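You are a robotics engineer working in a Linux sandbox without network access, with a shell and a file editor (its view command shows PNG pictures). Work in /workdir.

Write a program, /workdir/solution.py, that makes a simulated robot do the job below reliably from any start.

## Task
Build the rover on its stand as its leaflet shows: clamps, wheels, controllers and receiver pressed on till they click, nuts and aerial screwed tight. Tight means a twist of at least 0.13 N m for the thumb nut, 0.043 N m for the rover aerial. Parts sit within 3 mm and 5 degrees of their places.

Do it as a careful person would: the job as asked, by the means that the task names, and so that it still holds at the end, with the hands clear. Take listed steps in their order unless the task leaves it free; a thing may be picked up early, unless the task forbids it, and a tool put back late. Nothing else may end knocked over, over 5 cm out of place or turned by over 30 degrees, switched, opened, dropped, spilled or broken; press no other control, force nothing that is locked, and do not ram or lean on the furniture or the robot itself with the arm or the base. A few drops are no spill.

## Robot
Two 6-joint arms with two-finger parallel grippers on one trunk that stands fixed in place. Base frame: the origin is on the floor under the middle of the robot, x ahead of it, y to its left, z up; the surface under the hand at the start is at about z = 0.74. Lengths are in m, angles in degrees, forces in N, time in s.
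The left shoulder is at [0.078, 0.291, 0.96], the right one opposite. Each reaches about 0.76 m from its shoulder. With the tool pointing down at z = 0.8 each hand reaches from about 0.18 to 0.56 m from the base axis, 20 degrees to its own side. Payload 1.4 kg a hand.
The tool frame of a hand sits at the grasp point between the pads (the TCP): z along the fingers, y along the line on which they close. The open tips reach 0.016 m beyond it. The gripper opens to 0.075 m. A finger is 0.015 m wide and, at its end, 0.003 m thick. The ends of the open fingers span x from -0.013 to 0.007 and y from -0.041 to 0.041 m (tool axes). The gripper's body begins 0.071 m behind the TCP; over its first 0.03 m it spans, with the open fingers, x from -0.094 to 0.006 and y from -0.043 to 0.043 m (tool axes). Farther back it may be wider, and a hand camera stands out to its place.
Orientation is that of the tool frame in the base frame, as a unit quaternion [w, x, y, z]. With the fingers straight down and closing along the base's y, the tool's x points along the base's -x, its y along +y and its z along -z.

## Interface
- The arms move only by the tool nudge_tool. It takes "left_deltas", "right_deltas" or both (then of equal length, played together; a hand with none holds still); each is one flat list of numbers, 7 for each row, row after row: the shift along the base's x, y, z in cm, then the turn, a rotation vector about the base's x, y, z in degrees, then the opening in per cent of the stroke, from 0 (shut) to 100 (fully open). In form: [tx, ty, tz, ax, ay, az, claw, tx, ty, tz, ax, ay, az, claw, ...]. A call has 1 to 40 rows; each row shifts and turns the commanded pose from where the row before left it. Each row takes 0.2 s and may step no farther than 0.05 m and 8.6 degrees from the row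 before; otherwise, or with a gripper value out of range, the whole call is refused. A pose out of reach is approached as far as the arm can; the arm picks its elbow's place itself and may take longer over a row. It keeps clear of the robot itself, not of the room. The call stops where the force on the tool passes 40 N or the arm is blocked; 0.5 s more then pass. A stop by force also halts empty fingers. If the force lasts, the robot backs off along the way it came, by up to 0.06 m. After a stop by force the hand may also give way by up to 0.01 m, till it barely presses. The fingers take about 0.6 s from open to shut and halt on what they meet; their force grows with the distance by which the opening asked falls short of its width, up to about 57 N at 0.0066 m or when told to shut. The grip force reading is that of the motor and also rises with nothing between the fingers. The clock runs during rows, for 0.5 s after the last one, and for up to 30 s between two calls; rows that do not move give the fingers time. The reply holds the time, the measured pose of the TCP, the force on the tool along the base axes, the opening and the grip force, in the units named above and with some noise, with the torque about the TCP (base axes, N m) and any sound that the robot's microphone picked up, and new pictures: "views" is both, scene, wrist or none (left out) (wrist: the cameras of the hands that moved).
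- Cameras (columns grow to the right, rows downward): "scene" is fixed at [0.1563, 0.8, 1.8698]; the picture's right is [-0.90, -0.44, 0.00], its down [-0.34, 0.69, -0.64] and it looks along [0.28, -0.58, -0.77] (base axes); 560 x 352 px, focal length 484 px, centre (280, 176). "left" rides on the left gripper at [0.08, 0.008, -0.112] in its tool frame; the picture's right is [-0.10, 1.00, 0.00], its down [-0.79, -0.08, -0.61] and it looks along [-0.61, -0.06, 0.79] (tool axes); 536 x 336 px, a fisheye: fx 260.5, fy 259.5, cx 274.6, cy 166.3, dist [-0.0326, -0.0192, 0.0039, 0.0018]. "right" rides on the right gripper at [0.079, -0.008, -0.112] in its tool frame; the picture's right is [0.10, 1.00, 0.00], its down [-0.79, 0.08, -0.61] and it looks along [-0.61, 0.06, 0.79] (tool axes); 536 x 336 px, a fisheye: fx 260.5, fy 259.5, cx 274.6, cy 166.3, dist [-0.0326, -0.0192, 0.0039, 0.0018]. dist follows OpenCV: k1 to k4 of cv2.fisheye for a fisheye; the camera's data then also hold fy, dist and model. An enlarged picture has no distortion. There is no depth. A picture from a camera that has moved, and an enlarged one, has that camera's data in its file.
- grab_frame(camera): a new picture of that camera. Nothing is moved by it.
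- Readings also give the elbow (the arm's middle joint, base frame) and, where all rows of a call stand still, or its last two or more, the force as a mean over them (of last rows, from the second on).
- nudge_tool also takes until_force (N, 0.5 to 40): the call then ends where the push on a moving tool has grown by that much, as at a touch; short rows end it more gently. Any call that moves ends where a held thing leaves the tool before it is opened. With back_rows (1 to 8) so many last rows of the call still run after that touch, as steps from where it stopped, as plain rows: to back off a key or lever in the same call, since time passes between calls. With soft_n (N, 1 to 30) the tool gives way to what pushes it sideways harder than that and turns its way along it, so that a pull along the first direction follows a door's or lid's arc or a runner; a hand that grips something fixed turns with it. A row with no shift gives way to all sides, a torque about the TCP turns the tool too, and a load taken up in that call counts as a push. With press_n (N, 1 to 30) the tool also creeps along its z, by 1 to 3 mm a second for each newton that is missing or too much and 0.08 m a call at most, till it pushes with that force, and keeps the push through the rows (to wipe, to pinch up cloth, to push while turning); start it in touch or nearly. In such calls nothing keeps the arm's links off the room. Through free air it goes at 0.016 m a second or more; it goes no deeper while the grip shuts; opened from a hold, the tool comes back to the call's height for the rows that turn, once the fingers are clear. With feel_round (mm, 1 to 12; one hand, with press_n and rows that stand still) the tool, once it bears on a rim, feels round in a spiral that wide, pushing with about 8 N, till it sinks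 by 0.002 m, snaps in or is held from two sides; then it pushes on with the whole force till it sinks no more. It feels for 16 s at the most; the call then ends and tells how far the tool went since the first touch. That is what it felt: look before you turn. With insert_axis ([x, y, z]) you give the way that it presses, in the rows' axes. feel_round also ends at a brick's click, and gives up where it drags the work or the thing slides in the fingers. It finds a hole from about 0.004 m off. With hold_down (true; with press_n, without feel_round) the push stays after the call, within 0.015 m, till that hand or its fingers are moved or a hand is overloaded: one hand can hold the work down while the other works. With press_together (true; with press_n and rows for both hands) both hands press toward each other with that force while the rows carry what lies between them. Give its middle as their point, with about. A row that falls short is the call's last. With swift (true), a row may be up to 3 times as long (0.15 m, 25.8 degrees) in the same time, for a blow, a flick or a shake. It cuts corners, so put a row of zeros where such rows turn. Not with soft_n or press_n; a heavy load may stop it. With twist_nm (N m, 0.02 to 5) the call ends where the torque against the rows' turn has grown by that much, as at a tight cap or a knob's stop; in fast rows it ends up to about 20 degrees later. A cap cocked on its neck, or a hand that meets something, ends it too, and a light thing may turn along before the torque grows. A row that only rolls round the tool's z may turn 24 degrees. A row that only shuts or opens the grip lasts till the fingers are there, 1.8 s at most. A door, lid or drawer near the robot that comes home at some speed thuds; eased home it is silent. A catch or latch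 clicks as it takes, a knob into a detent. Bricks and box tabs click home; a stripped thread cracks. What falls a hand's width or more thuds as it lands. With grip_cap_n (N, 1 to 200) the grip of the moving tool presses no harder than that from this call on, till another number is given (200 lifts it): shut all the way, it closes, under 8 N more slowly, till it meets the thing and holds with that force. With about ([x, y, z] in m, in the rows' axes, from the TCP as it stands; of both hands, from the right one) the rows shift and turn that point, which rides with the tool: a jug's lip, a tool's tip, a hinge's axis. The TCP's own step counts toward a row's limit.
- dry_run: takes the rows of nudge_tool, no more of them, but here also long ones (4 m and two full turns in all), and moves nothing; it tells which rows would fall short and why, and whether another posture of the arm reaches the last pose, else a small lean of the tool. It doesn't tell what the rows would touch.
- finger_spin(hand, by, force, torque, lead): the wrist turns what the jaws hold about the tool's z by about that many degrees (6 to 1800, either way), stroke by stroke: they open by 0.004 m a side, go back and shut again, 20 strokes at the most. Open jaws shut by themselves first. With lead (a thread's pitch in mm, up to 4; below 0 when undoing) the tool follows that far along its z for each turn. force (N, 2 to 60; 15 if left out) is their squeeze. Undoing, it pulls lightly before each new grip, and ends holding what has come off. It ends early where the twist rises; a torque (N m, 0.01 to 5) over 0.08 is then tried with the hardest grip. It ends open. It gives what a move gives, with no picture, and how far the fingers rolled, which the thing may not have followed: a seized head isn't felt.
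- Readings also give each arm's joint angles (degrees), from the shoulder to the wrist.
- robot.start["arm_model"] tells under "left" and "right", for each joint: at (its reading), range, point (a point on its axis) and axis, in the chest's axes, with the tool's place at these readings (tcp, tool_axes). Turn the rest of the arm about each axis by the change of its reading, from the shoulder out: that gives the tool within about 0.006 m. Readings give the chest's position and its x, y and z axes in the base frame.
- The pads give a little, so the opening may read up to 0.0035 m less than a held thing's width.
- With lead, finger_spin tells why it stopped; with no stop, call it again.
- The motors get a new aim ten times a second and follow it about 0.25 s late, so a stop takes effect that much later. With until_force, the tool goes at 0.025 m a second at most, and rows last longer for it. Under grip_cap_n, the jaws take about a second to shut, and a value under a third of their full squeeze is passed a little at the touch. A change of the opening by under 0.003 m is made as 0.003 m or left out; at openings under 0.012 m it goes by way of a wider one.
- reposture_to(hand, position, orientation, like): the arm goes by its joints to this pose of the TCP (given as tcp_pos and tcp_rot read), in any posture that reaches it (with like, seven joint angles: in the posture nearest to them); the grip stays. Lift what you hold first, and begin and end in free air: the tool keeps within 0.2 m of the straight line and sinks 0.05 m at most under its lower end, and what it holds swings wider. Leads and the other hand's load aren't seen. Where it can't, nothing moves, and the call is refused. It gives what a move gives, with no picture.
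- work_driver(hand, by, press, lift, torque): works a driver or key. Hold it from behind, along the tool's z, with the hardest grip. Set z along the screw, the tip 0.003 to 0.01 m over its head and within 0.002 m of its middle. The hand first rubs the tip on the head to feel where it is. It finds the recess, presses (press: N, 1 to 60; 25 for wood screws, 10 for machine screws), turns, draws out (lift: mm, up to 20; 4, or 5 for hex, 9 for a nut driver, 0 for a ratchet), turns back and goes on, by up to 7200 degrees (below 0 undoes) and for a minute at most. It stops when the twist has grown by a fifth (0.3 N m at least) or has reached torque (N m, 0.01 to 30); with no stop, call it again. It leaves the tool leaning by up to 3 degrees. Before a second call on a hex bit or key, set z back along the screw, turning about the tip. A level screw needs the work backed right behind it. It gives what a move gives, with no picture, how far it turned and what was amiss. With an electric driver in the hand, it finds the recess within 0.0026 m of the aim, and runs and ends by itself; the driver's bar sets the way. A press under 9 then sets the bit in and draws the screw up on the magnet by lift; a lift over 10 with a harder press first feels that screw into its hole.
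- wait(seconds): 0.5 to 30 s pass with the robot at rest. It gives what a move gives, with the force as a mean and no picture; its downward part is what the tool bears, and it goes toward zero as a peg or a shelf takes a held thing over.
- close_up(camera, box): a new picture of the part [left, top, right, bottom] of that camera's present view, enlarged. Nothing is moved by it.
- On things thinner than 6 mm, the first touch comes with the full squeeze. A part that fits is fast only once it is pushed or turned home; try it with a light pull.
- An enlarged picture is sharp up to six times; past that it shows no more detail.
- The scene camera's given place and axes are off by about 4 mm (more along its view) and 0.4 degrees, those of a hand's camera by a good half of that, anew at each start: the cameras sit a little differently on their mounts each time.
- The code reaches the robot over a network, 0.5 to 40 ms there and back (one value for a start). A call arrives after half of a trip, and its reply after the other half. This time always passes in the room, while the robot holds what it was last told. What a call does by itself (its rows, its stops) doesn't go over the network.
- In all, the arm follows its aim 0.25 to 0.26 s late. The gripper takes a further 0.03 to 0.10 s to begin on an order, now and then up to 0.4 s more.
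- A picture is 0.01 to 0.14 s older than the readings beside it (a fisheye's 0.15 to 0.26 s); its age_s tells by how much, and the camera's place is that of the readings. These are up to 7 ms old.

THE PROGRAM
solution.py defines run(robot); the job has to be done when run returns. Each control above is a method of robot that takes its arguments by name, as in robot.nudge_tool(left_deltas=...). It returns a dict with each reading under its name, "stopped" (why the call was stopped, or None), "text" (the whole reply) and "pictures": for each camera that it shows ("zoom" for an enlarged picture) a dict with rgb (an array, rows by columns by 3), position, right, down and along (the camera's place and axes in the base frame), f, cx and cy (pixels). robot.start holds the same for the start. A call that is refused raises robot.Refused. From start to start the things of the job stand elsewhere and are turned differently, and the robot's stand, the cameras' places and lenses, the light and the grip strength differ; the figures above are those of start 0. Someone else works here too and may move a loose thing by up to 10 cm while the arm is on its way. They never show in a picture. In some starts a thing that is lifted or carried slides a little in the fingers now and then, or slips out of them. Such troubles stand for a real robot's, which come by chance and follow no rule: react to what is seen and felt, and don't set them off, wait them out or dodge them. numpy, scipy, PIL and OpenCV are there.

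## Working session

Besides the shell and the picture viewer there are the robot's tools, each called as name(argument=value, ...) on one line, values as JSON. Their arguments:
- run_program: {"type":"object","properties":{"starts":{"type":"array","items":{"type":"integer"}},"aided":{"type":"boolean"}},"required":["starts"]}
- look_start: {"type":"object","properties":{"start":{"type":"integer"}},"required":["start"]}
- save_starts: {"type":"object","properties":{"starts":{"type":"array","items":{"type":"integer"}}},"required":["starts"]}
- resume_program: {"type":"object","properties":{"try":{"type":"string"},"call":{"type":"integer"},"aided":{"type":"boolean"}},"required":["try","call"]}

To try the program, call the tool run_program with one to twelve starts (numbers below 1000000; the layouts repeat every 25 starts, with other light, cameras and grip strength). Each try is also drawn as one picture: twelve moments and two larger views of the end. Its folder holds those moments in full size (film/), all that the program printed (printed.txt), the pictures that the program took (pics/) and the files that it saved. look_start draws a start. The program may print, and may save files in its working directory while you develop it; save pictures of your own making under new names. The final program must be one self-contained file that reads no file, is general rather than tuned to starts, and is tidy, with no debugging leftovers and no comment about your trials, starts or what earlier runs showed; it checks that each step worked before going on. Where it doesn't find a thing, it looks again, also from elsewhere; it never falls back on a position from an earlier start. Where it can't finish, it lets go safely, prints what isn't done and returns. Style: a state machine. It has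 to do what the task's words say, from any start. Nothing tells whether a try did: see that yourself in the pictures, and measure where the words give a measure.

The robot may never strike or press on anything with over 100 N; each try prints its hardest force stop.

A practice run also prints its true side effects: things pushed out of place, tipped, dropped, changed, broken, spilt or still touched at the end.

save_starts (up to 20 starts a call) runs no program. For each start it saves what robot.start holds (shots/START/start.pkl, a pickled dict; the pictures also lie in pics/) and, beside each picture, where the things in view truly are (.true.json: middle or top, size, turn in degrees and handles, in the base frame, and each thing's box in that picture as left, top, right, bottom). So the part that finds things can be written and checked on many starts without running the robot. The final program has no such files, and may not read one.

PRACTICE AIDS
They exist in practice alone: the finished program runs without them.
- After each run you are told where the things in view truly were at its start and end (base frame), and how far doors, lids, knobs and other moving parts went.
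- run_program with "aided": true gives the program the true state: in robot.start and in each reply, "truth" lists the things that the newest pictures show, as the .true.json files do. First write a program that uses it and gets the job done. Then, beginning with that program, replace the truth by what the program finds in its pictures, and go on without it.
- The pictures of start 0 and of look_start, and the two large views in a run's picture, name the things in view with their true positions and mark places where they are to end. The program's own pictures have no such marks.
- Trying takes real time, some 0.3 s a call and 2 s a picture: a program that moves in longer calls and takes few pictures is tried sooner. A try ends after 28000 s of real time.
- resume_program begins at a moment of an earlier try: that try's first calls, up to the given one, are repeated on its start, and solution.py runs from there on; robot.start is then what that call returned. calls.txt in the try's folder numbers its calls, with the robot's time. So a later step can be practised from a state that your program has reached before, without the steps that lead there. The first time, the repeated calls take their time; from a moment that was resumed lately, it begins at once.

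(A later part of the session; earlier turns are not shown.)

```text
wheel      0.3s  | l w20 lean 35 az   1 > lean 35 az  -0 fit 1.1 poke l lean 60 az -75 20N hand 13N
wheel      0.6s  | r w20 lean 15 az   5 > lean 15 az  -0 fit 0.9 poke r lean 60 az  60 23N hand 17N
battery    0.2s  | r w35 lean 35 az  -7 > lean 35 az  -0 fit 0.3
deck       2.5s  | r w52 lean 14 az -36 > lean 15 az -60 stage 1.7 | r w52 lean 30 az 120 > lean 30 az  -0 fit 0.6
nut        0.3s  | r w20 lean 40 az -80 > lean 40 az  45 fit 0.3 arc r 105 lean 55 az  75
nut        0.1s  | r w20 lean 30 az  96 > lean 30 az  45 fit 0.3 arc r 135 lean 25 az  90
controller 0.2s  | r w27 lean 35 az  50 > lean 35 az  -0 fit 0.3 poke r lean 30 az  15 16N hand 15N
controller15.1s  DRAG[734.11 -85.87] NONE poke r lean 30 az  15 17N
receiver   1.1s  | l w34 lean 15 az  54 > lean 15 az -90 stage 0.9 | r w34 lean 15 az  90 > lean 15 az  -0 fit 0.9 poke r lean 20 az  15 23N hand 25N
aerial     1.0s  | l w12 lean 40 az   6 > lean 40 az -90 stage 0.7 | r w12 lean 50 az  75 > lean 50 az  45 fit 0.4 arc r 75 lean 50 az  60
survey 20.17233896255493 []
start 9 [ 600.52 -127.57]
motor      2.1s  | l w5 lean 49 az -69 > lean 48 az -42 fit 2.5
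motor      1.5s  | r w5 lean 22 az  -5 > lean 22 az -27 fit 1.3
motor      0.8s  | r w5 lean 22 az  40 > lean 22 az  27 fit 1.1
motor      0.1s  | r w5 lean 22 az  26 > lean 22 az  64 fit 0.2
clamp      2.7s  | r w8 lean 35 az  60 > lean 80 az  35 fit 0.9 poke r lean 40 az  45 13N
clamp      0.1s  | l w8 lean  5 az -93 > lean 80 az   5 fit 0.4 poke r lean 20 az  30 22N
wheel      0.2s  | r w20 lean 50 az  -3 > lean 50 az  -0 fit 1.4 poke l lean 60 az -45 14N hand 13N
wheel      0.5s  | r w20 lean 35 az  -1 > lean 35 az  -0 fit 1.1 poke r lean 70 az  60 21N hand 14N
wheel      0.2s  | l w20 lean 40 az  -3 > lean 40 az  -0 fit 1.1 poke l lean 50 az -90 18N hand 12N
wheel      0.4s  | r w20 lean 15 az  -1 > lean 15 az  -0 fit 0.8 poke r lean 60 az  60 22N hand 17N
battery    2.6s  DRAG[742.93 -39.71] l lean 70 az -45 [-68.94  57.85] | l w70 lean 51 az  -7 > lean 50 az -70 stage 2.7 | r w35 lean 35 az  20 > lean 35 az  -0 fit 0.2
deck       0.2s  | r w52 lean 30 az   2 > lean 30 az  -0 fit 0.5
nut        0.2s  | r w20 lean 40 az -45 > lean 40 az  45 fit 0.3 arc r 105 lean 55 az  75
nut        0.1s  | l w20 lean 50 az  58 > lean 50 az -15 fit 0.4 arc r 135 lean 25 az  90
controller 0.2s  | r w27 lean 35 az  18 > lean 35 az  -0 fit 0.3 poke r lean 30 az  15 16N hand 15N
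controller 0.9s  DRAG[735.23  71.36] l lean 50 az -30 [-120.    0.] | l w27 lean 35 az -21 > lean 35 az -90 stage 0.5 | r w27 lean 35 az  90 > lean 35 az  -0 fit 0.2 poke r lean 30 az  15 17N hand 16N
receiver   0.6s  | l w34 lean 15 az -24 > lean 15 az-110 stage 0.9 | r w34 lean 15 az  70 > lean 15 az  -0 fit 0.9 poke r lean 20 az  15 23N hand 26N
aerial     0.7s  | l w12 lean 30 az  -0 > lean 30 az -75 stage 0.6 | r w12 lean 50 az  60 > lean 50 az  45 fit 0.4 arc r 75 lean 50 az  60
survey 13.376497268676758 ['controller']
start 10 [561.   -65.88]
motor      1.7s  | l w5 lean 35 az -81 > lean 36 az -59 fit 1.2
motor      1.6s  | r w5 lean 31 az  70 > lean 31 az  74 fit 0.8
motor      0.5s  | l w5 lean 22 az -25 > lean 22 az -64 fit 0.3
motor      0.3s  | r w5 lean 20 az  62 > lean 20 az  91 fit 0.1
clamp      2.2s  | l w8 lean 35 az-113 > lean 80 az -35 fit 0.7 poke r lean 40 az  45 13N
clamp      0.7s  | r w8 lean 45 az  59 > lean 45 az  40 stage 2.1 | l w8 lean 15 az  40 > lean 79 az -15 fit 0.2 poke r lean 10 az  45 28N
wheel      0.3s  | l w20 lean 46 az   9 > lean 45 az   1 fit 1.2 poke l lean 70 az -60 22N hand 12N
wheel      0.4s  | r w20 lean 30 az  -5 > lean 30 az   1 fit 1.1 poke r lean 60 az  60 18N hand 14N
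wheel      0.3s  | l w20 lean 21 az   9 > lean 20 az   1 fit 0.9 poke l lean 50 az -90 21N hand 14N
wheel      0.2s  | r w20 lean 15 az  -4 > lean 15 az   1 fit 0.8 poke r lean 60 az  90 26N hand 17N
battery    1.7s  DRAG[773.29 200.53] l lean 50 az -15 [-84.57  30.78] | l w70 lean 41 az  17 > lean 40 az-110 stage 2.6 | r w35 lean 25 az -20 > lean 25 az   1 fit 0.3
deck       0.2s  | r w52 lean 30 az  11 > lean 30 az   1 fit 0.5
nut        0.2s  | r w20 lean 35 az  31 > lean 35 az  46 fit 0.2 arc r 105 lean 45 az  76
nut        0.1s  | l w20 lean 35 az  75 > lean 35 az -14 fit 0.2 arc r 150 lean 20 az 106
controller missing
controller missing
receiver   0.4s  | l w34 lean 30 az -20 > lean 30 az   1 fit 1.0 poke r lean 20 az  30 24N hand 18N
aerial     0.8s  | l w12 lean 15 az  -1 > lean 15 az -75 stage 0.4 | r w12 lean 45 az  75 > lean 45 az  46 fit 0.3 arc r 75 lean 45 az  61
```

```bash
cd /workdir; ls; ls src dev runs; wc -l src/*.py
```

```text
dev
pics
runs
shots
solution.py
src
start0
dev:
__pycache__
cal1.pkl
cal1.py
cal2.py
cal3.py
cal4.py
cal5.py
cal6.py
cal7.py
ch.pkl
cov.py
cov2.py
cov3.py
cov4.py
d2.py
d3.py
deck.pkl
det.py
dims.py
dims2.py
dv.py
ex.py
far.py
fr.py
harness.py
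id1.py
id2.py
id3.py
kin.py
m.py
m_ch.py
meas.py
old
plan.py
resume.txt
s_015.py
s_motor.py
sheet.py
showdet.py
sights.pkl
st.py
stiff.py
t1.py
t2.py
vis.py
w3.py
w4.py
why.py
why2.py

runs:
002_start1
003_start0
004_start7
005_start7
006_start7
007_start1
007_start2
007_start4
007_start6
008_start1
008_start7
009_start1
010_start10
010_start3
010_start4
010_start5
010_start8
010_start9
011_start10
011_start3
011_start5
012_start3
013_start3
013_start5
013_start8
013_start9
014_start5
015_start2
015_start3
015_start4
015_start5
015_start8
015_start9
016_start3
016_start4
016_start9

src:
__pycache__
a_geometry.py
b_models.py
c_vision.py
d_arms.py
e_world.py
f_plan.py
g_job.py
h_skills.py
i_machine.py
  161 src/a_geometry.py
  126 src/b_models.py
  266 src/c_vision.py
  226 src/d_arms.py
  165 src/e_world.py
  234 src/f_plan.py
  268 src/g_job.py
  349 src/h_skills.py
  186 src/i_machine.py
 1981 total
```

```bash
cd /workdir; cat src/a_geometry.py src/b_models.py
```

```text
"""Builds the rover on its stand, step by step as its leaflet shows.

The arms read their own pose some degrees off, so everything is guided by sight: solid models of the parts
are fitted to the edges in enlarged pictures, and each sight of the chassis improves the arms' calibration.
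Poses are 4 x 4 matrices in metres; angles are in degrees; the models are written in millimetres.
"""
import functools
import itertools
from types import SimpleNamespace

import cv2
import numpy as np
from scipy.spatial import cKDTree
from scipy.spatial.transform import Rotation

MM = 0.001
UP = np.array([0.0, 0.0, 1.0])
TABLE = 0.74
STAND = 0.0325
SIDE = {'left': 1, 'right': -1}


# ---------------------------------------------------------------- poses

def rx(a):
    c, s = np.cos(np.radians(a)), np.sin(np.radians(a))
    return np.array([[1, 0, 0], [0, c, -s], [0, s, c]])


def ry(a):
    c, s = np.cos(np.radians(a)), np.sin(np.radians(a))
    return np.array([[c, 0, s], [0, 1, 0], [-s, 0, c]])


def rz(a):
    c, s = np.cos(np.radians(a)), np.sin(np.radians(a))
    return np.array([[c, -s, 0], [s, c, 0], [0, 0, 1]])


def pose(R=None, p=(0, 0, 0)):
    M = np.eye(4)
    M[:3, 3] = p
    if R is not None:
        M[:3, :3] = R
    return M


def shift(x=0.0, y=0.0, z=0.0):
    """A pure shift, given in millimetres."""
    return pose(None, np.array([x, y, z]) * MM)


def nudged(M, step):
    """A pose, or a stack of poses, shifted along the base's axes."""
    M = M.copy()
    M[..., :3, 3] += step
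    return M


def inv(M):
    return pose(M[:3, :3].T, -M[:3, :3].T @ M[:3, 3])


def move(M, points):
    return points @ M[:3, :3].T + M[:3, 3]


def turn_vector(R):
    return np.degrees(Rotation.from_matrix(R).as_rotvec())


def turn_matrix(v):
    return cv2.Rodrigues(np.radians(np.asarray(v, float)))[0]


def small_pose(x):
    """The pose of six numbers: a turn in degrees and a shift in millimetres."""
    return pose(turn_matrix(x[:3]), np.asarray(x[3:]) * MM)


def six_numbers(M):
    return np.r_[turn_vector(M[:3, :3]), M[:3, 3] / MM]


def carry_over(M):
    """Takes the six numbers of a small motion from the frame M to the frame that M is given in."""
    R = M[:3, :3]
    return np.block([[R, np.zeros((3, 3))], [np.cross(M[:3, 3] / MM, R.T).T * np.pi / 180, R]])


def doubt(sigmas, frame=np.eye(4)):
    """The covariance of six independent errors that are given in the axes of frame."""
    A = carry_over(frame) * np.asarray(sigmas, float)
    return A @ A.T


def level(M):
    """The frame at M's origin with the base's axes, as seen from M."""
    return inv(M) @ pose(None, M[:3, 3])


def heading(v):
    return np.degrees(np.arctan2(v[1], v[0]))


def wrap(a):
    return (a + 180) % 360 - 180


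def tool_axes(yaw, lean, side=0.0):
    """Fingers down and camera behind, leaned outward about the closing line, then sideways, then turned."""
    return rz(yaw) @ ry(-lean) @ rx(side) @ np.diag([-1.0, 1.0, -1.0])


# ---------------------------------------------------------------- the arm's kinematics

UPPER, FORE, ELBOW_STEP, WRIST, HAND, CRANK = 0.264, 0.245, 0.06, 0.074, 0.1657, 0.044
LOW = np.array([-75.0, -88, 22, -88, 2, -118])
HIGH = np.array([75.0, 118, 150, 88, 178, 118])


def shoulder(hand):
    return np.array([0.06, 0.3 * SIDE[hand], 0.96])


def links(hand, q):
    """The frames after each joint, and last the TCP."""
    s = SIDE[hand]
    steps = [pose(rz(-s * q[0]), shoulder(hand)), pose(ry(q[1]), (0.02, 0, 0)), pose(ry(q[2]), (0, 0, UPPER)),
             pose(ry(q[3]), (-ELBOW_STEP, 0, FORE)), pose(rx(-s * (q[4] - 90)), (0, 0, WRIST)), pose(rz(-s * q[5])),
             pose(None, (CRANK, 0, HAND))]
    return list(itertools.accumulate(steps, np.matmul))


def forward(hand, q):
    return links(hand, q)[-1]


def inverse(hand, M):
    """The joint angles for a TCP pose, or for a stack of them. Out of reach, the elbow comes out straight."""
    s, x, z = SIDE[hand], M[..., :3, 0].T, M[..., :3, 2].T
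    w = (M[..., :3, 3] - shoulder(hand)).T - HAND * z - CRANK * x
    yaw = np.arctan2(w[1], w[0])
    (x_out, x_side), (z_out, z_side) = ((np.cos(yaw) * v[0] + np.sin(yaw) * v[1],
                                         np.cos(yaw) * v[1] - np.sin(yaw) * v[0]) for v in (x, z))
    pitch, swing = np.arctan2(z_out, z[2]) % (2 * np.pi), np.arcsin(np.clip(z_side, -1, 1))
    roll = np.arctan2(np.cos(swing) * x_side - np.sin(swing) * (np.sin(pitch) * x_out + np.cos(pitch) * x[2]),
                      np.cos(pitch) * x_out - np.sin(pitch) * x[2])
    out, up = np.hypot(w[0], w[1]) - 0.02 - WRIST * np.sin(pitch), w[2] - WRIST * np.cos(pitch)
    fore = np.hypot(FORE, ELBOW_STEP)
    bend = np.arccos(np.clip((out ** 2 + up ** 2 - UPPER ** 2 - fore ** 2) / (2 * UPPER * fore), -1, 1))
    lift = np.arctan2(out, up) - np.arctan2(fore * np.sin(bend), UPPER + fore * np.cos(bend))
    elbow = bend + np.arctan2(ELBOW_STEP, FORE)
    return np.degrees([-s * yaw, lift, elbow, pitch - lift - elbow, np.pi / 2 + s * swing, -s * roll]).T


def joint_motions(hand, q, frame):
    """For each joint (a column), the six numbers of the motion that one degree gives, in the axes of frame."""
    s, back = -SIDE[hand], inv(frame)
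    return np.array([sign * carry_over(back @ link)[:, axis]
                     for link, axis, sign in zip(links(hand, q), (2, 1, 1, 1, 0, 2), (s, 1, 1, 1, s, s))]).T
from a_geometry import *  #dev


# ---------------------------------------------------------------- solid models

class Solid:
    """A convex body between two matching polygons. An unseen one only hides and blocks."""

    def __init__(self, lower, upper, paint, seen=True):
        lower, upper = np.array(lower, float) * MM, np.array(upper, float) * MM
        n = len(lower)
        i = np.arange(n)
        j = (i + 1) % n
        self.corners = np.vstack([lower, upper])
        self.centre = self.corners.mean(0)
        self.radius = np.linalg.norm(self.corners - self.centre, axis=1).max()
        caps = [np.cross(p - p.mean(0), p[j] - p.mean(0)).sum(0) for p in (lower, upper)]
        normals = np.vstack([caps, np.cross(upper[j] - lower, upper - lower[j])])
        normals /= np.linalg.norm(normals, axis=1)[:, None]
        anchors = np.vstack([lower[0], upper[0], lower])
        self.normals = normals * np.sign(((anchors - self.centre) * normals).sum(1))[:, None]
        self.offsets = (anchors * self.normals).sum(1)
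        self.edges = np.vstack([np.c_[i, j, 0 * i, 2 + i], np.c_[n + i, n + j, 0 * i + 1, 2 + i],
                                np.c_[j, n + j, 2 + i, 2 + j]])
        self.sharp = (normals[self.edges[:, 2]] * normals[self.edges[:, 3]]).sum(1) ** 2 < 0.72
        self.paint, self.seen = paint, seen

    def moved(self, M):
        return Solid(*np.split(move(M, self.corners) / MM, 2), self.paint, self.seen)


def span(half, at=0.0):
    return at - half, at + half


def taper(lower, upper, zs, paint, seen=True):
    """A body between two upright rectangles, each given as (xs, ys)."""
    rings = [[(xs[0], ys[0], z), (xs[1], ys[0], z), (xs[1], ys[1], z), (xs[0], ys[1], z)]
             for (xs, ys), z in zip((lower, upper), zs)]
    return Solid(*rings, paint, seen)


def box(xs, ys, zs, paint, seen=True):
    return taper((xs, ys), (xs, ys), zs, paint, seen)


def rod(radii, zs, paint, x=0.0, sides=24, seen=True):
    a = np.arange(sides) * 2 * np.pi / sides
    rings = [np.c_[x + r * np.cos(a), r * np.sin(a), 0 * a + z] for r, z in zip(np.broadcast_to(radii, 2), zs)]
    return Solid(*rings, paint, seen)


def fence(x, inner, outer, zs, paint, y=0.0):
    return ([box(span(outer[0], x), (y + s * inner[1], y + s * outer[1]), zs, paint) for s in (-1, 1)]
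            + [box((x + s * inner[0], x + s * outer[0]), span(outer[1], y), zs, paint) for s in (-1, 1)])


AXLE, POST, POST_TOP, STUD_TOP, SOCKET_TOP = 62.1, 43.55, 33.2, 44.9, 20.35
DECK_FLOOR, MAST, MAST_FOOT, MAST_TOP = 3.0, 73.1, 8.2, 14.7
CONTROLLER_X, RECEIVER_X = 15.95, -71.45


def chassis_model():
    solids = [box(span(91.8), span(52.07), (-2.6, 0), 'dark'), box((-92, -88.3), span(51.9), (0, 6.4), 'orange'),
              *fence(0, (35.5, 18), (37.7, 20.2), (0, 5.4), 'dark')]
    for s in (-1, 1):
        wall = (s * 49.3, s * 52.07)
        solids += [box(span(AXLE - 4.6), wall, (0, 15.6), 'dark'),
                   *fence(s * AXLE, (7.46, 3.1), (10.04, 6.04), (0, SOCKET_TOP), 'dark'),
                   rod(4.55, (0, POST_TOP), 'brass', s * POST, 6),
                   rod(2.5, (POST_TOP, STUD_TOP - 1.5), 'steel', s * POST),
                   rod((2.5, 1.5), (STUD_TOP - 1.5, STUD_TOP), 'steel', s * POST),
                   box(span(25.9), (s * 52.7, s * 59.9), (-32.5, 4.7), 'wood'),
                   box((s * 92.2, s * 98.4), span(16.9), (-32.5, 4.7), 'wood')]
        for e in (-1, 1):
            solids += [box((e * (AXLE + 4.6), e * 88), wall, (0, 15.6), 'dark'),
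                       box(span(4.6, e * AXLE), wall, (0, 5), 'dark')]
            solids += [box((e * AXLE + k * 10.43, e * AXLE + k * 13), (s * 6.5, s * 49.3), (0, 7), 'dark')
                       for k in (-1, 1)]
    return solids


MODELS = {
    'chassis': chassis_model(),
    'motor': [rod((9, 10), (-28.5, -27.5), 'black'), rod(10, (-27.5, -24.7), 'black'), rod(10, (-24.7, -19.6), 'steel'),
              rod(10, (-19.6, -9.7), 'red'), rod(10, (-9.7, -3.6), 'steel'),
              box(span(9.85), span(9.85), (-3.6, 12.6), 'brass'), rod(3.5, (12.6, 18), 'brass'),
              rod(2.5, (18, 27), 'steel'), rod((2.5, 1.5), (27, 28.5), 'steel')],
    'clamp': [box(span(37.9), span(7.85), (0, 8.4), 'orange'), box(span(3), span(7.2), (-11, 0), 'orange'),
              taper((span(1.9), span(6)), (span(3), span(7.2)), (-12, -11), 'orange')],
    'wheel': [rod(27.2, span(10), 'black', sides=48), rod(19.4, span(10.05), 'yellow', sides=36)],
    'battery': [box(span(34.9), span(17.4), (0, 18.7), 'blue')],
    'deck': [box(span(88), span(26), (0, DECK_FLOOR), 'blue'),
             *[box(span(88), (s * 23.7, s * 26), (DECK_FLOOR, 9.5), 'blue') for s in (-1, 1)],
             *[s for x in (CONTROLLER_X, -CONTROLLER_X) for s in fence(x, (11.35, 15.85), (13.6, 18.1), (DECK_FLOOR, 7.3), 'blue')],
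             *fence(RECEIVER_X, (10.85, 17.3), (13.05, 19.55), (DECK_FLOOR, 7.3), 'blue'),
             *[rod(3, (0.01, DECK_FLOOR + 0.01), 'hole', s * POST) for s in (-1, 1)],
             rod(6.5, (DECK_FLOOR, MAST_FOOT), 'brass', MAST, 6), rod(2.5, (MAST_FOOT, MAST_TOP - 1.5), 'steel', MAST),
             rod((2.5, 1.5), (MAST_TOP - 1.5, MAST_TOP), 'steel', MAST)],
    'nut': [rod(9.8, (0.5, 12.5), 'red'), rod(2.85, (1, 12.52), 'hole')],
    'controller': [box(span(15.45), span(10.7), (0, 7.1), 'red'), box(span(13.45), span(9.8), (7.1, 8.7), 'steel'),
                   *[box(span(0.47, 3.71 * k), span(9.8), (8.7, 16.4), 'steel') for k in np.arange(-3.5, 4)]],
    'receiver': [box(span(16.9), span(10.9), (0, 13.7), 'dark'), box((-14.95, 6), span(9), (13.7, 13.72), 'white')],
    'aerial': [rod(6.1, (0, 25), 'black'), rod((6.1, 4.3), (25, 30), 'black'), rod((4.3, 3.5), (30, 81), 'black'),
               rod((3.5, 2), (81, 83), 'black')],
    'holder': [box(span(20), span(20), (0, 2.7), 'wood'), *fence(0, (7.8, 7.8), (12.2, 12.2), (2.7, 13.9), 'wood')],
    'rack': [box((-33, 139), span(48), (0, 5), 'wood'), *fence(73, (8.3, 4.4), (15, 11), (5, 16.7), 'wood'),
             rod(2.2, (5, 14), 'wood', 122, 8),
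             *[s for y in (-26, 26) for s in fence(0, (22, 11.5), (25.5, 15), (5, 10), 'wood', y)]],
}
CONTENTS = {'rack': [('wheel', pose(rx(-90), (0, y * MM, 32.3 * MM))) for y in (-26, 26)],
            'holder': [('aerial', shift(z=2.7))]}

FINGER = [((-5.6, 6), (0, 2.8), 16), ((-22, 6), (0, 6.4), -5.5), ((-40.5, 6), (0.85, 15.8), -30),
          ((-94, 6), (3, 27), -70)]
PALM = [box((-100, 6.5), span(45), (-102, -70), 'finger', False),
        box((-100, -14), span(30), (-200, -102), 'finger', False),
        box((-14, 80), span(14), (-136, -124), 'finger', False),
        box(span(14, 84), span(22), (-132, -104), 'finger', False)]


@functools.lru_cache(64)
def fingers(width, paint='finger'):
    """The two fingers in the tool's frame, at an opening given in metres."""
    sides = [[((xs, [s * (y + width / MM / 2) for y in ys]), z) for xs, ys, z in FINGER] for s in (-1, 1)]
    return [taper(a[0], b[0], (a[1], b[1]), paint, b[1] > -40) for rings in sides for a, b in zip(rings, rings[1:])]
```

```bash
cd /workdir; cat src/c_vision.py
```

```text
from b_models import *  #dev


# ---------------------------------------------------------------- seeing

HUES = {'red': (0, 14, 0.27, 0.45), 'orange': (23, 7, 0.48, 0.6), 'wood': (32, 10, 0.15, 0.25),
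        'brass': (48, 12, 0.18, 0.3), 'yellow': (48, 10, 0.3, 0.5), 'blue': (216, 16, 0.18, 0.3)}
PAINTS = list(HUES) + ['dark', 'black', 'white']
DIRECTIONS = 8


def ramp(x, low, high):
    return np.clip((x - low) / (high - low), 0, 1)


def camera_pose(picture):
    u, _, w = np.linalg.svd(np.array([picture['right'], picture['down'], picture['along']], float).T)
    return pose(u @ w, picture['position'])


def table_colour(rgb):
    """The colour of the bare table: that of the bright and nearly grey part of a picture."""
    pixels = rgb[::4, ::4].reshape(-1, 3).astype(float) + 1
    greyish = pixels[pixels.min(1) > 0.62 * pixels.max(1)]
    pixels = greyish if len(greyish) > 50 else pixels
    level = pixels.sum(1)
    return np.median(pixels[level >= 0.7 * np.percentile(level, 85)], axis=0)


class View:
    """A picture without distortion, with the maps that models are matched against."""

    def __init__(self, rgb, f, centre, place, grey=None):
        self.rgb, self.f, self.centre, self.pose = np.asarray(rgb), f, np.array(centre, float), place
        self.size = np.array(self.rgb.shape[1::-1])
        self.smooth = cv2.GaussianBlur(self.rgb.astype(np.float32), (0, 0), 0.8)
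        self.tone = np.sqrt(self.smooth + 4)
        self.grey = table_colour(self.rgb) if grey is None else grey
        self.layers = {}

    def pixel(self, points):
        return self.f * points[..., :2] / np.maximum(points[..., 2:], 1e-3) + self.centre

    def ray(self, uv):
        xy = (np.asarray(uv, float) - self.centre) / self.f
        return np.concatenate([xy, np.ones_like(xy[..., :1])], -1)

    def inside(self, uv, margin=4):
        return (uv > margin).all(-1) & (uv < self.size - 1 - margin).all(-1)

    def crop(self, uv, half):
        low = np.maximum(uv - half, 0).astype(int)
        u, v = (slice(a, int(b + half) + 1) for a, b in zip(low, uv))
        return View(self.rgb[v, u], self.f, self.centre - low, self.pose, self.grey)

    def ground(self, uv, height):
        """Where the rays of pixels meet a level plane."""
        rays = self.ray(uv) @ self.pose[:3, :3].T
        return self.pose[:3, 3] + rays * (height - self.pose[2, 3]) / np.minimum(rays[..., 2:], -1e-3)

    def paints(self):
        """For each paint, how much each pixel looks like it (0 to 1)."""
        if 'paints' not in self.layers:
            hue, sat, val = cv2.split(cv2.cvtColor(self.smooth / self.grey.astype(np.float32), cv2.COLOR_RGB2HSV))
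            maps = [ramp(np.abs(wrap(hue - h)), 1.6 * w, 0.8 * w) * ramp(sat, pale, full) * ramp(val, 0.1, 0.2)
                    for h, w, pale, full in HUES.values()]
            plain = ramp(sat, 0.55, 0.35)
            maps += [ramp(val, 0.8, 0.6) * plain, ramp(val, 0.7, 0.45) * plain, ramp(val, 0.8, 1) * ramp(sat, 0.3, 0.15)]
            self.layers['paints'] = np.array(maps, np.float32)
        return self.layers['paints']

    def busy(self):
        """Where the picture is not the bare table."""
        if 'busy' not in self.layers:
            small = cv2.resize(self.rgb, None, fx=0.125, fy=0.125, interpolation=cv2.INTER_AREA)
            ground = cv2.resize(cv2.medianBlur(small, 41), tuple(self.size)).astype(np.float32) + 5
            ratio = (self.smooth + 5) / ground
            self.layers['busy'] = (ratio.max(2) > 1.2) | (ratio.min(2) < 0.66) | (np.ptp(ratio, axis=2) > 0.17)
        return self.layers['busy']

    def maps(self, cell):
        """Edge strength by direction, then the paints, all shrunk to cells of that many pixels."""
        if cell not in self.layers:
            def shrink(image):
                return cv2.resize(image, None, fx=1 / cell, fy=1 / cell, interpolation=cv2.INTER_AREA)
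            tone = cv2.GaussianBlur(self.tone, (0, 0), 0.25 * cell + 0.3)
            gx, gy = cv2.Sobel(tone, -1, 1, 0) / 4, cv2.Sobel(tone, -1, 0, 1) / 4
            xx, xy, yy = (gx * gx).sum(2), (gx * gy).sum(2), (gy * gy).sum(2)
            angles = np.arange(DIRECTIONS) * np.pi / DIRECTIONS
            power = [xx * np.cos(a) ** 2 + yy * np.sin(a) ** 2 + xy * np.sin(2 * a) for a in angles]
            edges = [(2 * p - xx - yy) / (xx + yy + 0.2) for p in power]
            edges = [cv2.GaussianBlur(shrink(np.maximum(e, -0.3).astype(np.float32)), (0, 0), 0.7) for e in edges]
            self.layers[cell] = np.array(edges + [shrink(p) for p in self.paints()])
        return self.layers[cell]


def view_of(picture):
    return View(picture['rgb'], picture['f'], (picture['cx'], picture['cy']), camera_pose(picture))


def cast(bodies, rays):
    """Depth, normal and paint where camera rays (z = 1) first meet bodies: (solids, pose in the camera)."""
    depth, normal, paint = np.full(len(rays), 9.0), np.zeros((len(rays), 3)), np.full(len(rays), '', 'U8')
    unit = rays / np.linalg.norm(rays, axis=1)[:, None]
    for solids, M in bodies:
        eye, local = inv(M)[:3, 3], rays @ M[:3, :3]
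        for s in solids:
            c = move(M, s.centre)
            near = np.nonzero(c @ c - (unit @ c) ** 2 < s.radius ** 2)[0]
            if len(near):
                slope = local[near] @ s.normals.T
                t = (s.offsets - s.normals @ eye) / np.where(np.abs(slope) < 1e-12, 1e-12, slope)
                enter = np.where(slope < 0, t, -np.inf)
                face, first = enter.argmax(1), enter.max(1)
                hit = (first < np.where(slope >= 0, t, np.inf).min(1)) & (first > 0) & (first < depth[near] - 1e-6)
                k = near[hit]
                depth[k], normal[k], paint[k] = first[hit], s.normals[face[hit]] @ M[:3, :3].T, s.paint
    return depth, normal, paint


def across(view, M, points, tangents):
    """The pixels of edge points and the unit normals of their edges in the picture."""
    uv = view.pixel(move(M, points))
    along = view.pixel(move(M, points + 1e-4 * tangents)) - uv
    return uv, along[:, ::-1] * (1, -1) / (np.linalg.norm(along, axis=1)[:, None] + 1e-12)


def outline(view, solids, M, others=(), count=500):
    """Points on the model's visible edges and the edges' directions, in the model's frame."""
    eye = inv(M)[:3, 3]
    ends = []
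    for s in solids:
        if s.seen:
            front = s.normals @ eye > s.offsets
            one, two = front[s.edges[:, 2]], front[s.edges[:, 3]]
            ends.append(s.corners[s.edges[(one != two) | (one & s.sharp), :2]])
    A, B = np.vstack(ends).transpose(1, 0, 2)
    length = np.clip(np.linalg.norm(view.pixel(move(M, B)) - view.pixel(move(M, A)), axis=1), 1e-6, 1000)
    total = np.cumsum(length)
    marks = np.arange(0.5, total[-1], max(3.0, total[-1] / (3 * count)))
    e = np.searchsorted(total, marks)
    points = B[e] + ((total[e] - marks) / length[e])[:, None] * (A - B)[e]
    tangents = (B - A)[e] / np.linalg.norm((B - A)[e], axis=1)[:, None]
    uv, normal = across(view, M, points, tangents)
    z = move(M, points)[:, 2]
    keep = view.inside(uv) & (z > 0.02)
    points, tangents, uv, normal, z = points[keep], tangents[keep], uv[keep], normal[keep], z[keep]
    hits = cast([(solids, M), *others], view.ray(np.vstack([uv, uv - normal, uv + normal])))
    depth, facing, paint = (a.reshape((3, len(points)) + a.shape[1:]) for a in hits)
    differ = ((np.abs(depth[1] - depth[2]) > 12 * z / view.f) | ((facing[1] * facing[2]).sum(1) < 0.85)
              | (paint[1] != paint[2]))
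    keep = (depth[0] > z - 0.2 * MM) & differ & (paint[1:] != 'finger').all(0)
    return points[keep], tangents[keep]


def patches(view, solids, M, others=(), count=150):
    """Points spread over the model's visible painted faces (in its frame), and the number of their paint."""
    uv = view.pixel(move(M, np.vstack([s.corners for s in solids])))
    low, high = np.clip(uv.min(0), 0, view.size), np.clip(uv.max(0), 0, view.size)
    step = max(np.sqrt(np.prod(high - low) / (2.5 * count)), 1.0)
    grid = np.stack(np.meshgrid(*[np.arange(a, b + 1, step) for a, b in zip(low, high)]), -1).reshape(-1, 2)
    rays = view.ray(grid)
    depth, _, paint = cast([(solids, M)], rays)
    keep = np.isin(paint, PAINTS) & (depth < cast(others, rays)[0])
    return move(inv(M), rays[keep] * depth[keep, None]), np.array([PAINTS.index(p) for p in paint[keep]], int)


def paint_match(view, solids, M, others=()):
    """How well the picture has the model's paints where the model is (0 to 1); small patches count extra."""
    points, paint = patches(view, solids, M, others, 400)
    if len(points) < 5:
        return 0.0
    u, v = np.clip(np.round(view.pixel(move(M, points))), 0, view.size - 1).astype(int).T
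    return float(np.average(view.paints()[paint, v, u], weights=np.bincount(paint)[paint] ** -0.6))


def find_edges(view, uv, normal, reach):
    """The offset along each normal to the likeliest edge within reach (pixels), and that edge's strength."""
    steps = np.arange(-np.ceil(reach) - 2, np.ceil(reach) + 2.5)
    along = normal[:, ::-1] * (1, -1)
    grid = (uv[:, None, None] + normal[:, None, None] * steps[:, None, None]
            + along[:, None, None] * np.arange(-3, 3.1, 1.5)[:, None])
    profile = cv2.remap(view.tone, grid.reshape(len(uv), -1, 2).astype(np.float32), None, cv2.INTER_LINEAR,
                        borderMode=cv2.BORDER_REPLICATE).reshape(grid.shape[:3] + (3,)).mean(2)
    g = np.linalg.norm(profile[:, 2:] - profile[:, :-2], axis=2)
    peak = (g[:, 1:-1] >= g[:, :-2]) & (g[:, 1:-1] >= g[:, 2:])
    k = (peak * np.minimum(g[:, 1:-1], 1.5) * np.exp(-(steps[2:-2] / reach) ** 2)).argmax(1)
    i = np.arange(len(uv))
    a, b, c = g[i, k], g[i, k + 1], g[i, k + 2]
    return steps[k + 2] + np.clip(0.5 * (a - c) / np.minimum(a - 2 * b + c, -1e-6), -1, 1), b * peak[i, k]


class Fit:
    """A model's pose in the camera, what the edges tell about it, and the share of them that was found."""

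    def __init__(self, M, information=None, found=0.0, surprise=0.0):
        self.pose, self.information, self.found, self.surprise = M, information, found, surprise

    def merit(self):
        return self.found - 0.004 * self.surprise


def snap(view, solids, M, guess, covariance, others=(), reaches=(6, 5, 4, 3, 3, 2, 2)):
    """Pulls a model from the pose M onto the picture's edges, held by the guess and its covariance."""
    prior = np.linalg.inv(covariance)
    for i, reach in enumerate(reaches):
        if i in (0, len(reaches) - 3):
            points, tangents = outline(view, solids, M, others)
            if len(points) < 12:
                return Fit(M)
        uv, normal = across(view, M, points, tangents)
        offset, strength = find_edges(view, uv, normal, reach)
        p = move(M, points)
        slope = np.c_[normal, -(normal * p[:, :2]).sum(1) / p[:, 2]] @ M[:3, :3] * (view.f / p[:, 2:])
        J = np.c_[np.cross(points, slope) * np.pi / 180, slope * MM]
        noise = np.hypot(0.4, 0.12 * MM * view.f / p[:, 2]) * np.sqrt(max(1.0, len(p) / 80))
        weight = np.minimum(strength / 0.6, 1) ** 2 / (1 + (2.5 * offset / reach) ** 2) ** 2 / noise ** 2
        information = J.T @ (J * weight[:, None])
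        away = six_numbers(inv(guess) @ M)
        M = M @ small_pose(np.linalg.solve(information + prior, J.T @ (weight * offset) - prior @ away))
    close = np.abs(offset) < np.maximum(1.0, 0.25 * MM * view.f / p[:, 2])
    return Fit(M, information, float(np.mean(close & (strength > 0.25))), float(away @ prior @ away))


def slide(view, M, edges, faces, cell, reach):
    """The best shift (pixels) within reach of a model's edges and paints over the picture, and its score."""
    maps = view.maps(cell)
    uv, normal = across(view, M, *edges)
    direction = np.round(np.arctan2(normal[:, 1], normal[:, 0]) / np.pi * DIRECTIONS).astype(int) % DIRECTIONS
    layer = np.r_[direction, DIRECTIONS + faces[1]]
    weight = np.r_[np.full(len(uv), 1 / max(len(uv), 1)), np.full(len(faces[1]), 0.4 / max(len(faces[1]), 1))]
    u, v = np.round((np.vstack([uv, view.pixel(move(M, faces[0]))]) + 0.5) / cell - 0.5).astype(int).T
    steps = np.arange(-int(reach / cell) - 1, int(reach / cell) + 2)
    rows = np.clip(v[:, None] + steps, 0, maps.shape[1] - 1)
    columns = np.clip(u[:, None] + steps, 0, maps.shape[2] - 1)
    score = np.tensordot(weight, maps[layer[:, None, None], rows[:, :, None], columns[:, None, :]], 1)
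    score -= 0.04 * (steps[:, None] ** 2 + steps ** 2) / steps[-1] ** 2
    j, i = np.unravel_index(score.argmax(), score.shape)
    return np.array([steps[i], steps[j]]) * cell, score[j, i]


def locate(view, solids, guess, covariance, others=(), tries=60):
    """Finds a model near a guess of its pose in the camera: a wide search first, then the best finds are snapped."""
    edges = outline(view, solids, guess, others, 150)
    if len(edges[0]) < 12:
        return Fit(guess)
    faces = patches(view, solids, guess, others, 80)
    middle = edges[0].mean(0)
    draws = np.random.default_rng(0).multivariate_normal(np.zeros(6), covariance, tries, method='eigh')
    poses = [guess] + [guess @ small_pose(x) for x in draws]
    home = view.pixel(move(guess, middle))
    reach = 2.6 * np.std([view.pixel(move(M, middle)) - home for M in poses], axis=0).max() + 4
    cell = int(np.clip(reach / 14, 2, 6))

    def centred(M, target):
        p = move(M, middle)
        return pose(None, view.ray(target) * p[2] - p) @ M

    finds = []
    for M in poses:
        step, score = slide(view, centred(M, home), edges, faces, cell, reach)
        finds.append((score, centred(M, home + step)))
    finds.sort(key=lambda f: -f[0])
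    reaches = (3 * cell + 2, 2 * cell + 2, 2 * cell, 5, 4, 3, 3, 2, 2)
    best = max((snap(view, solids, M, guess, covariance, others, reaches) for _, M in finds[:5]), key=Fit.merit)
    return max([best, snap(view, solids, best.pose, guess, covariance, others)], key=Fit.merit)
```

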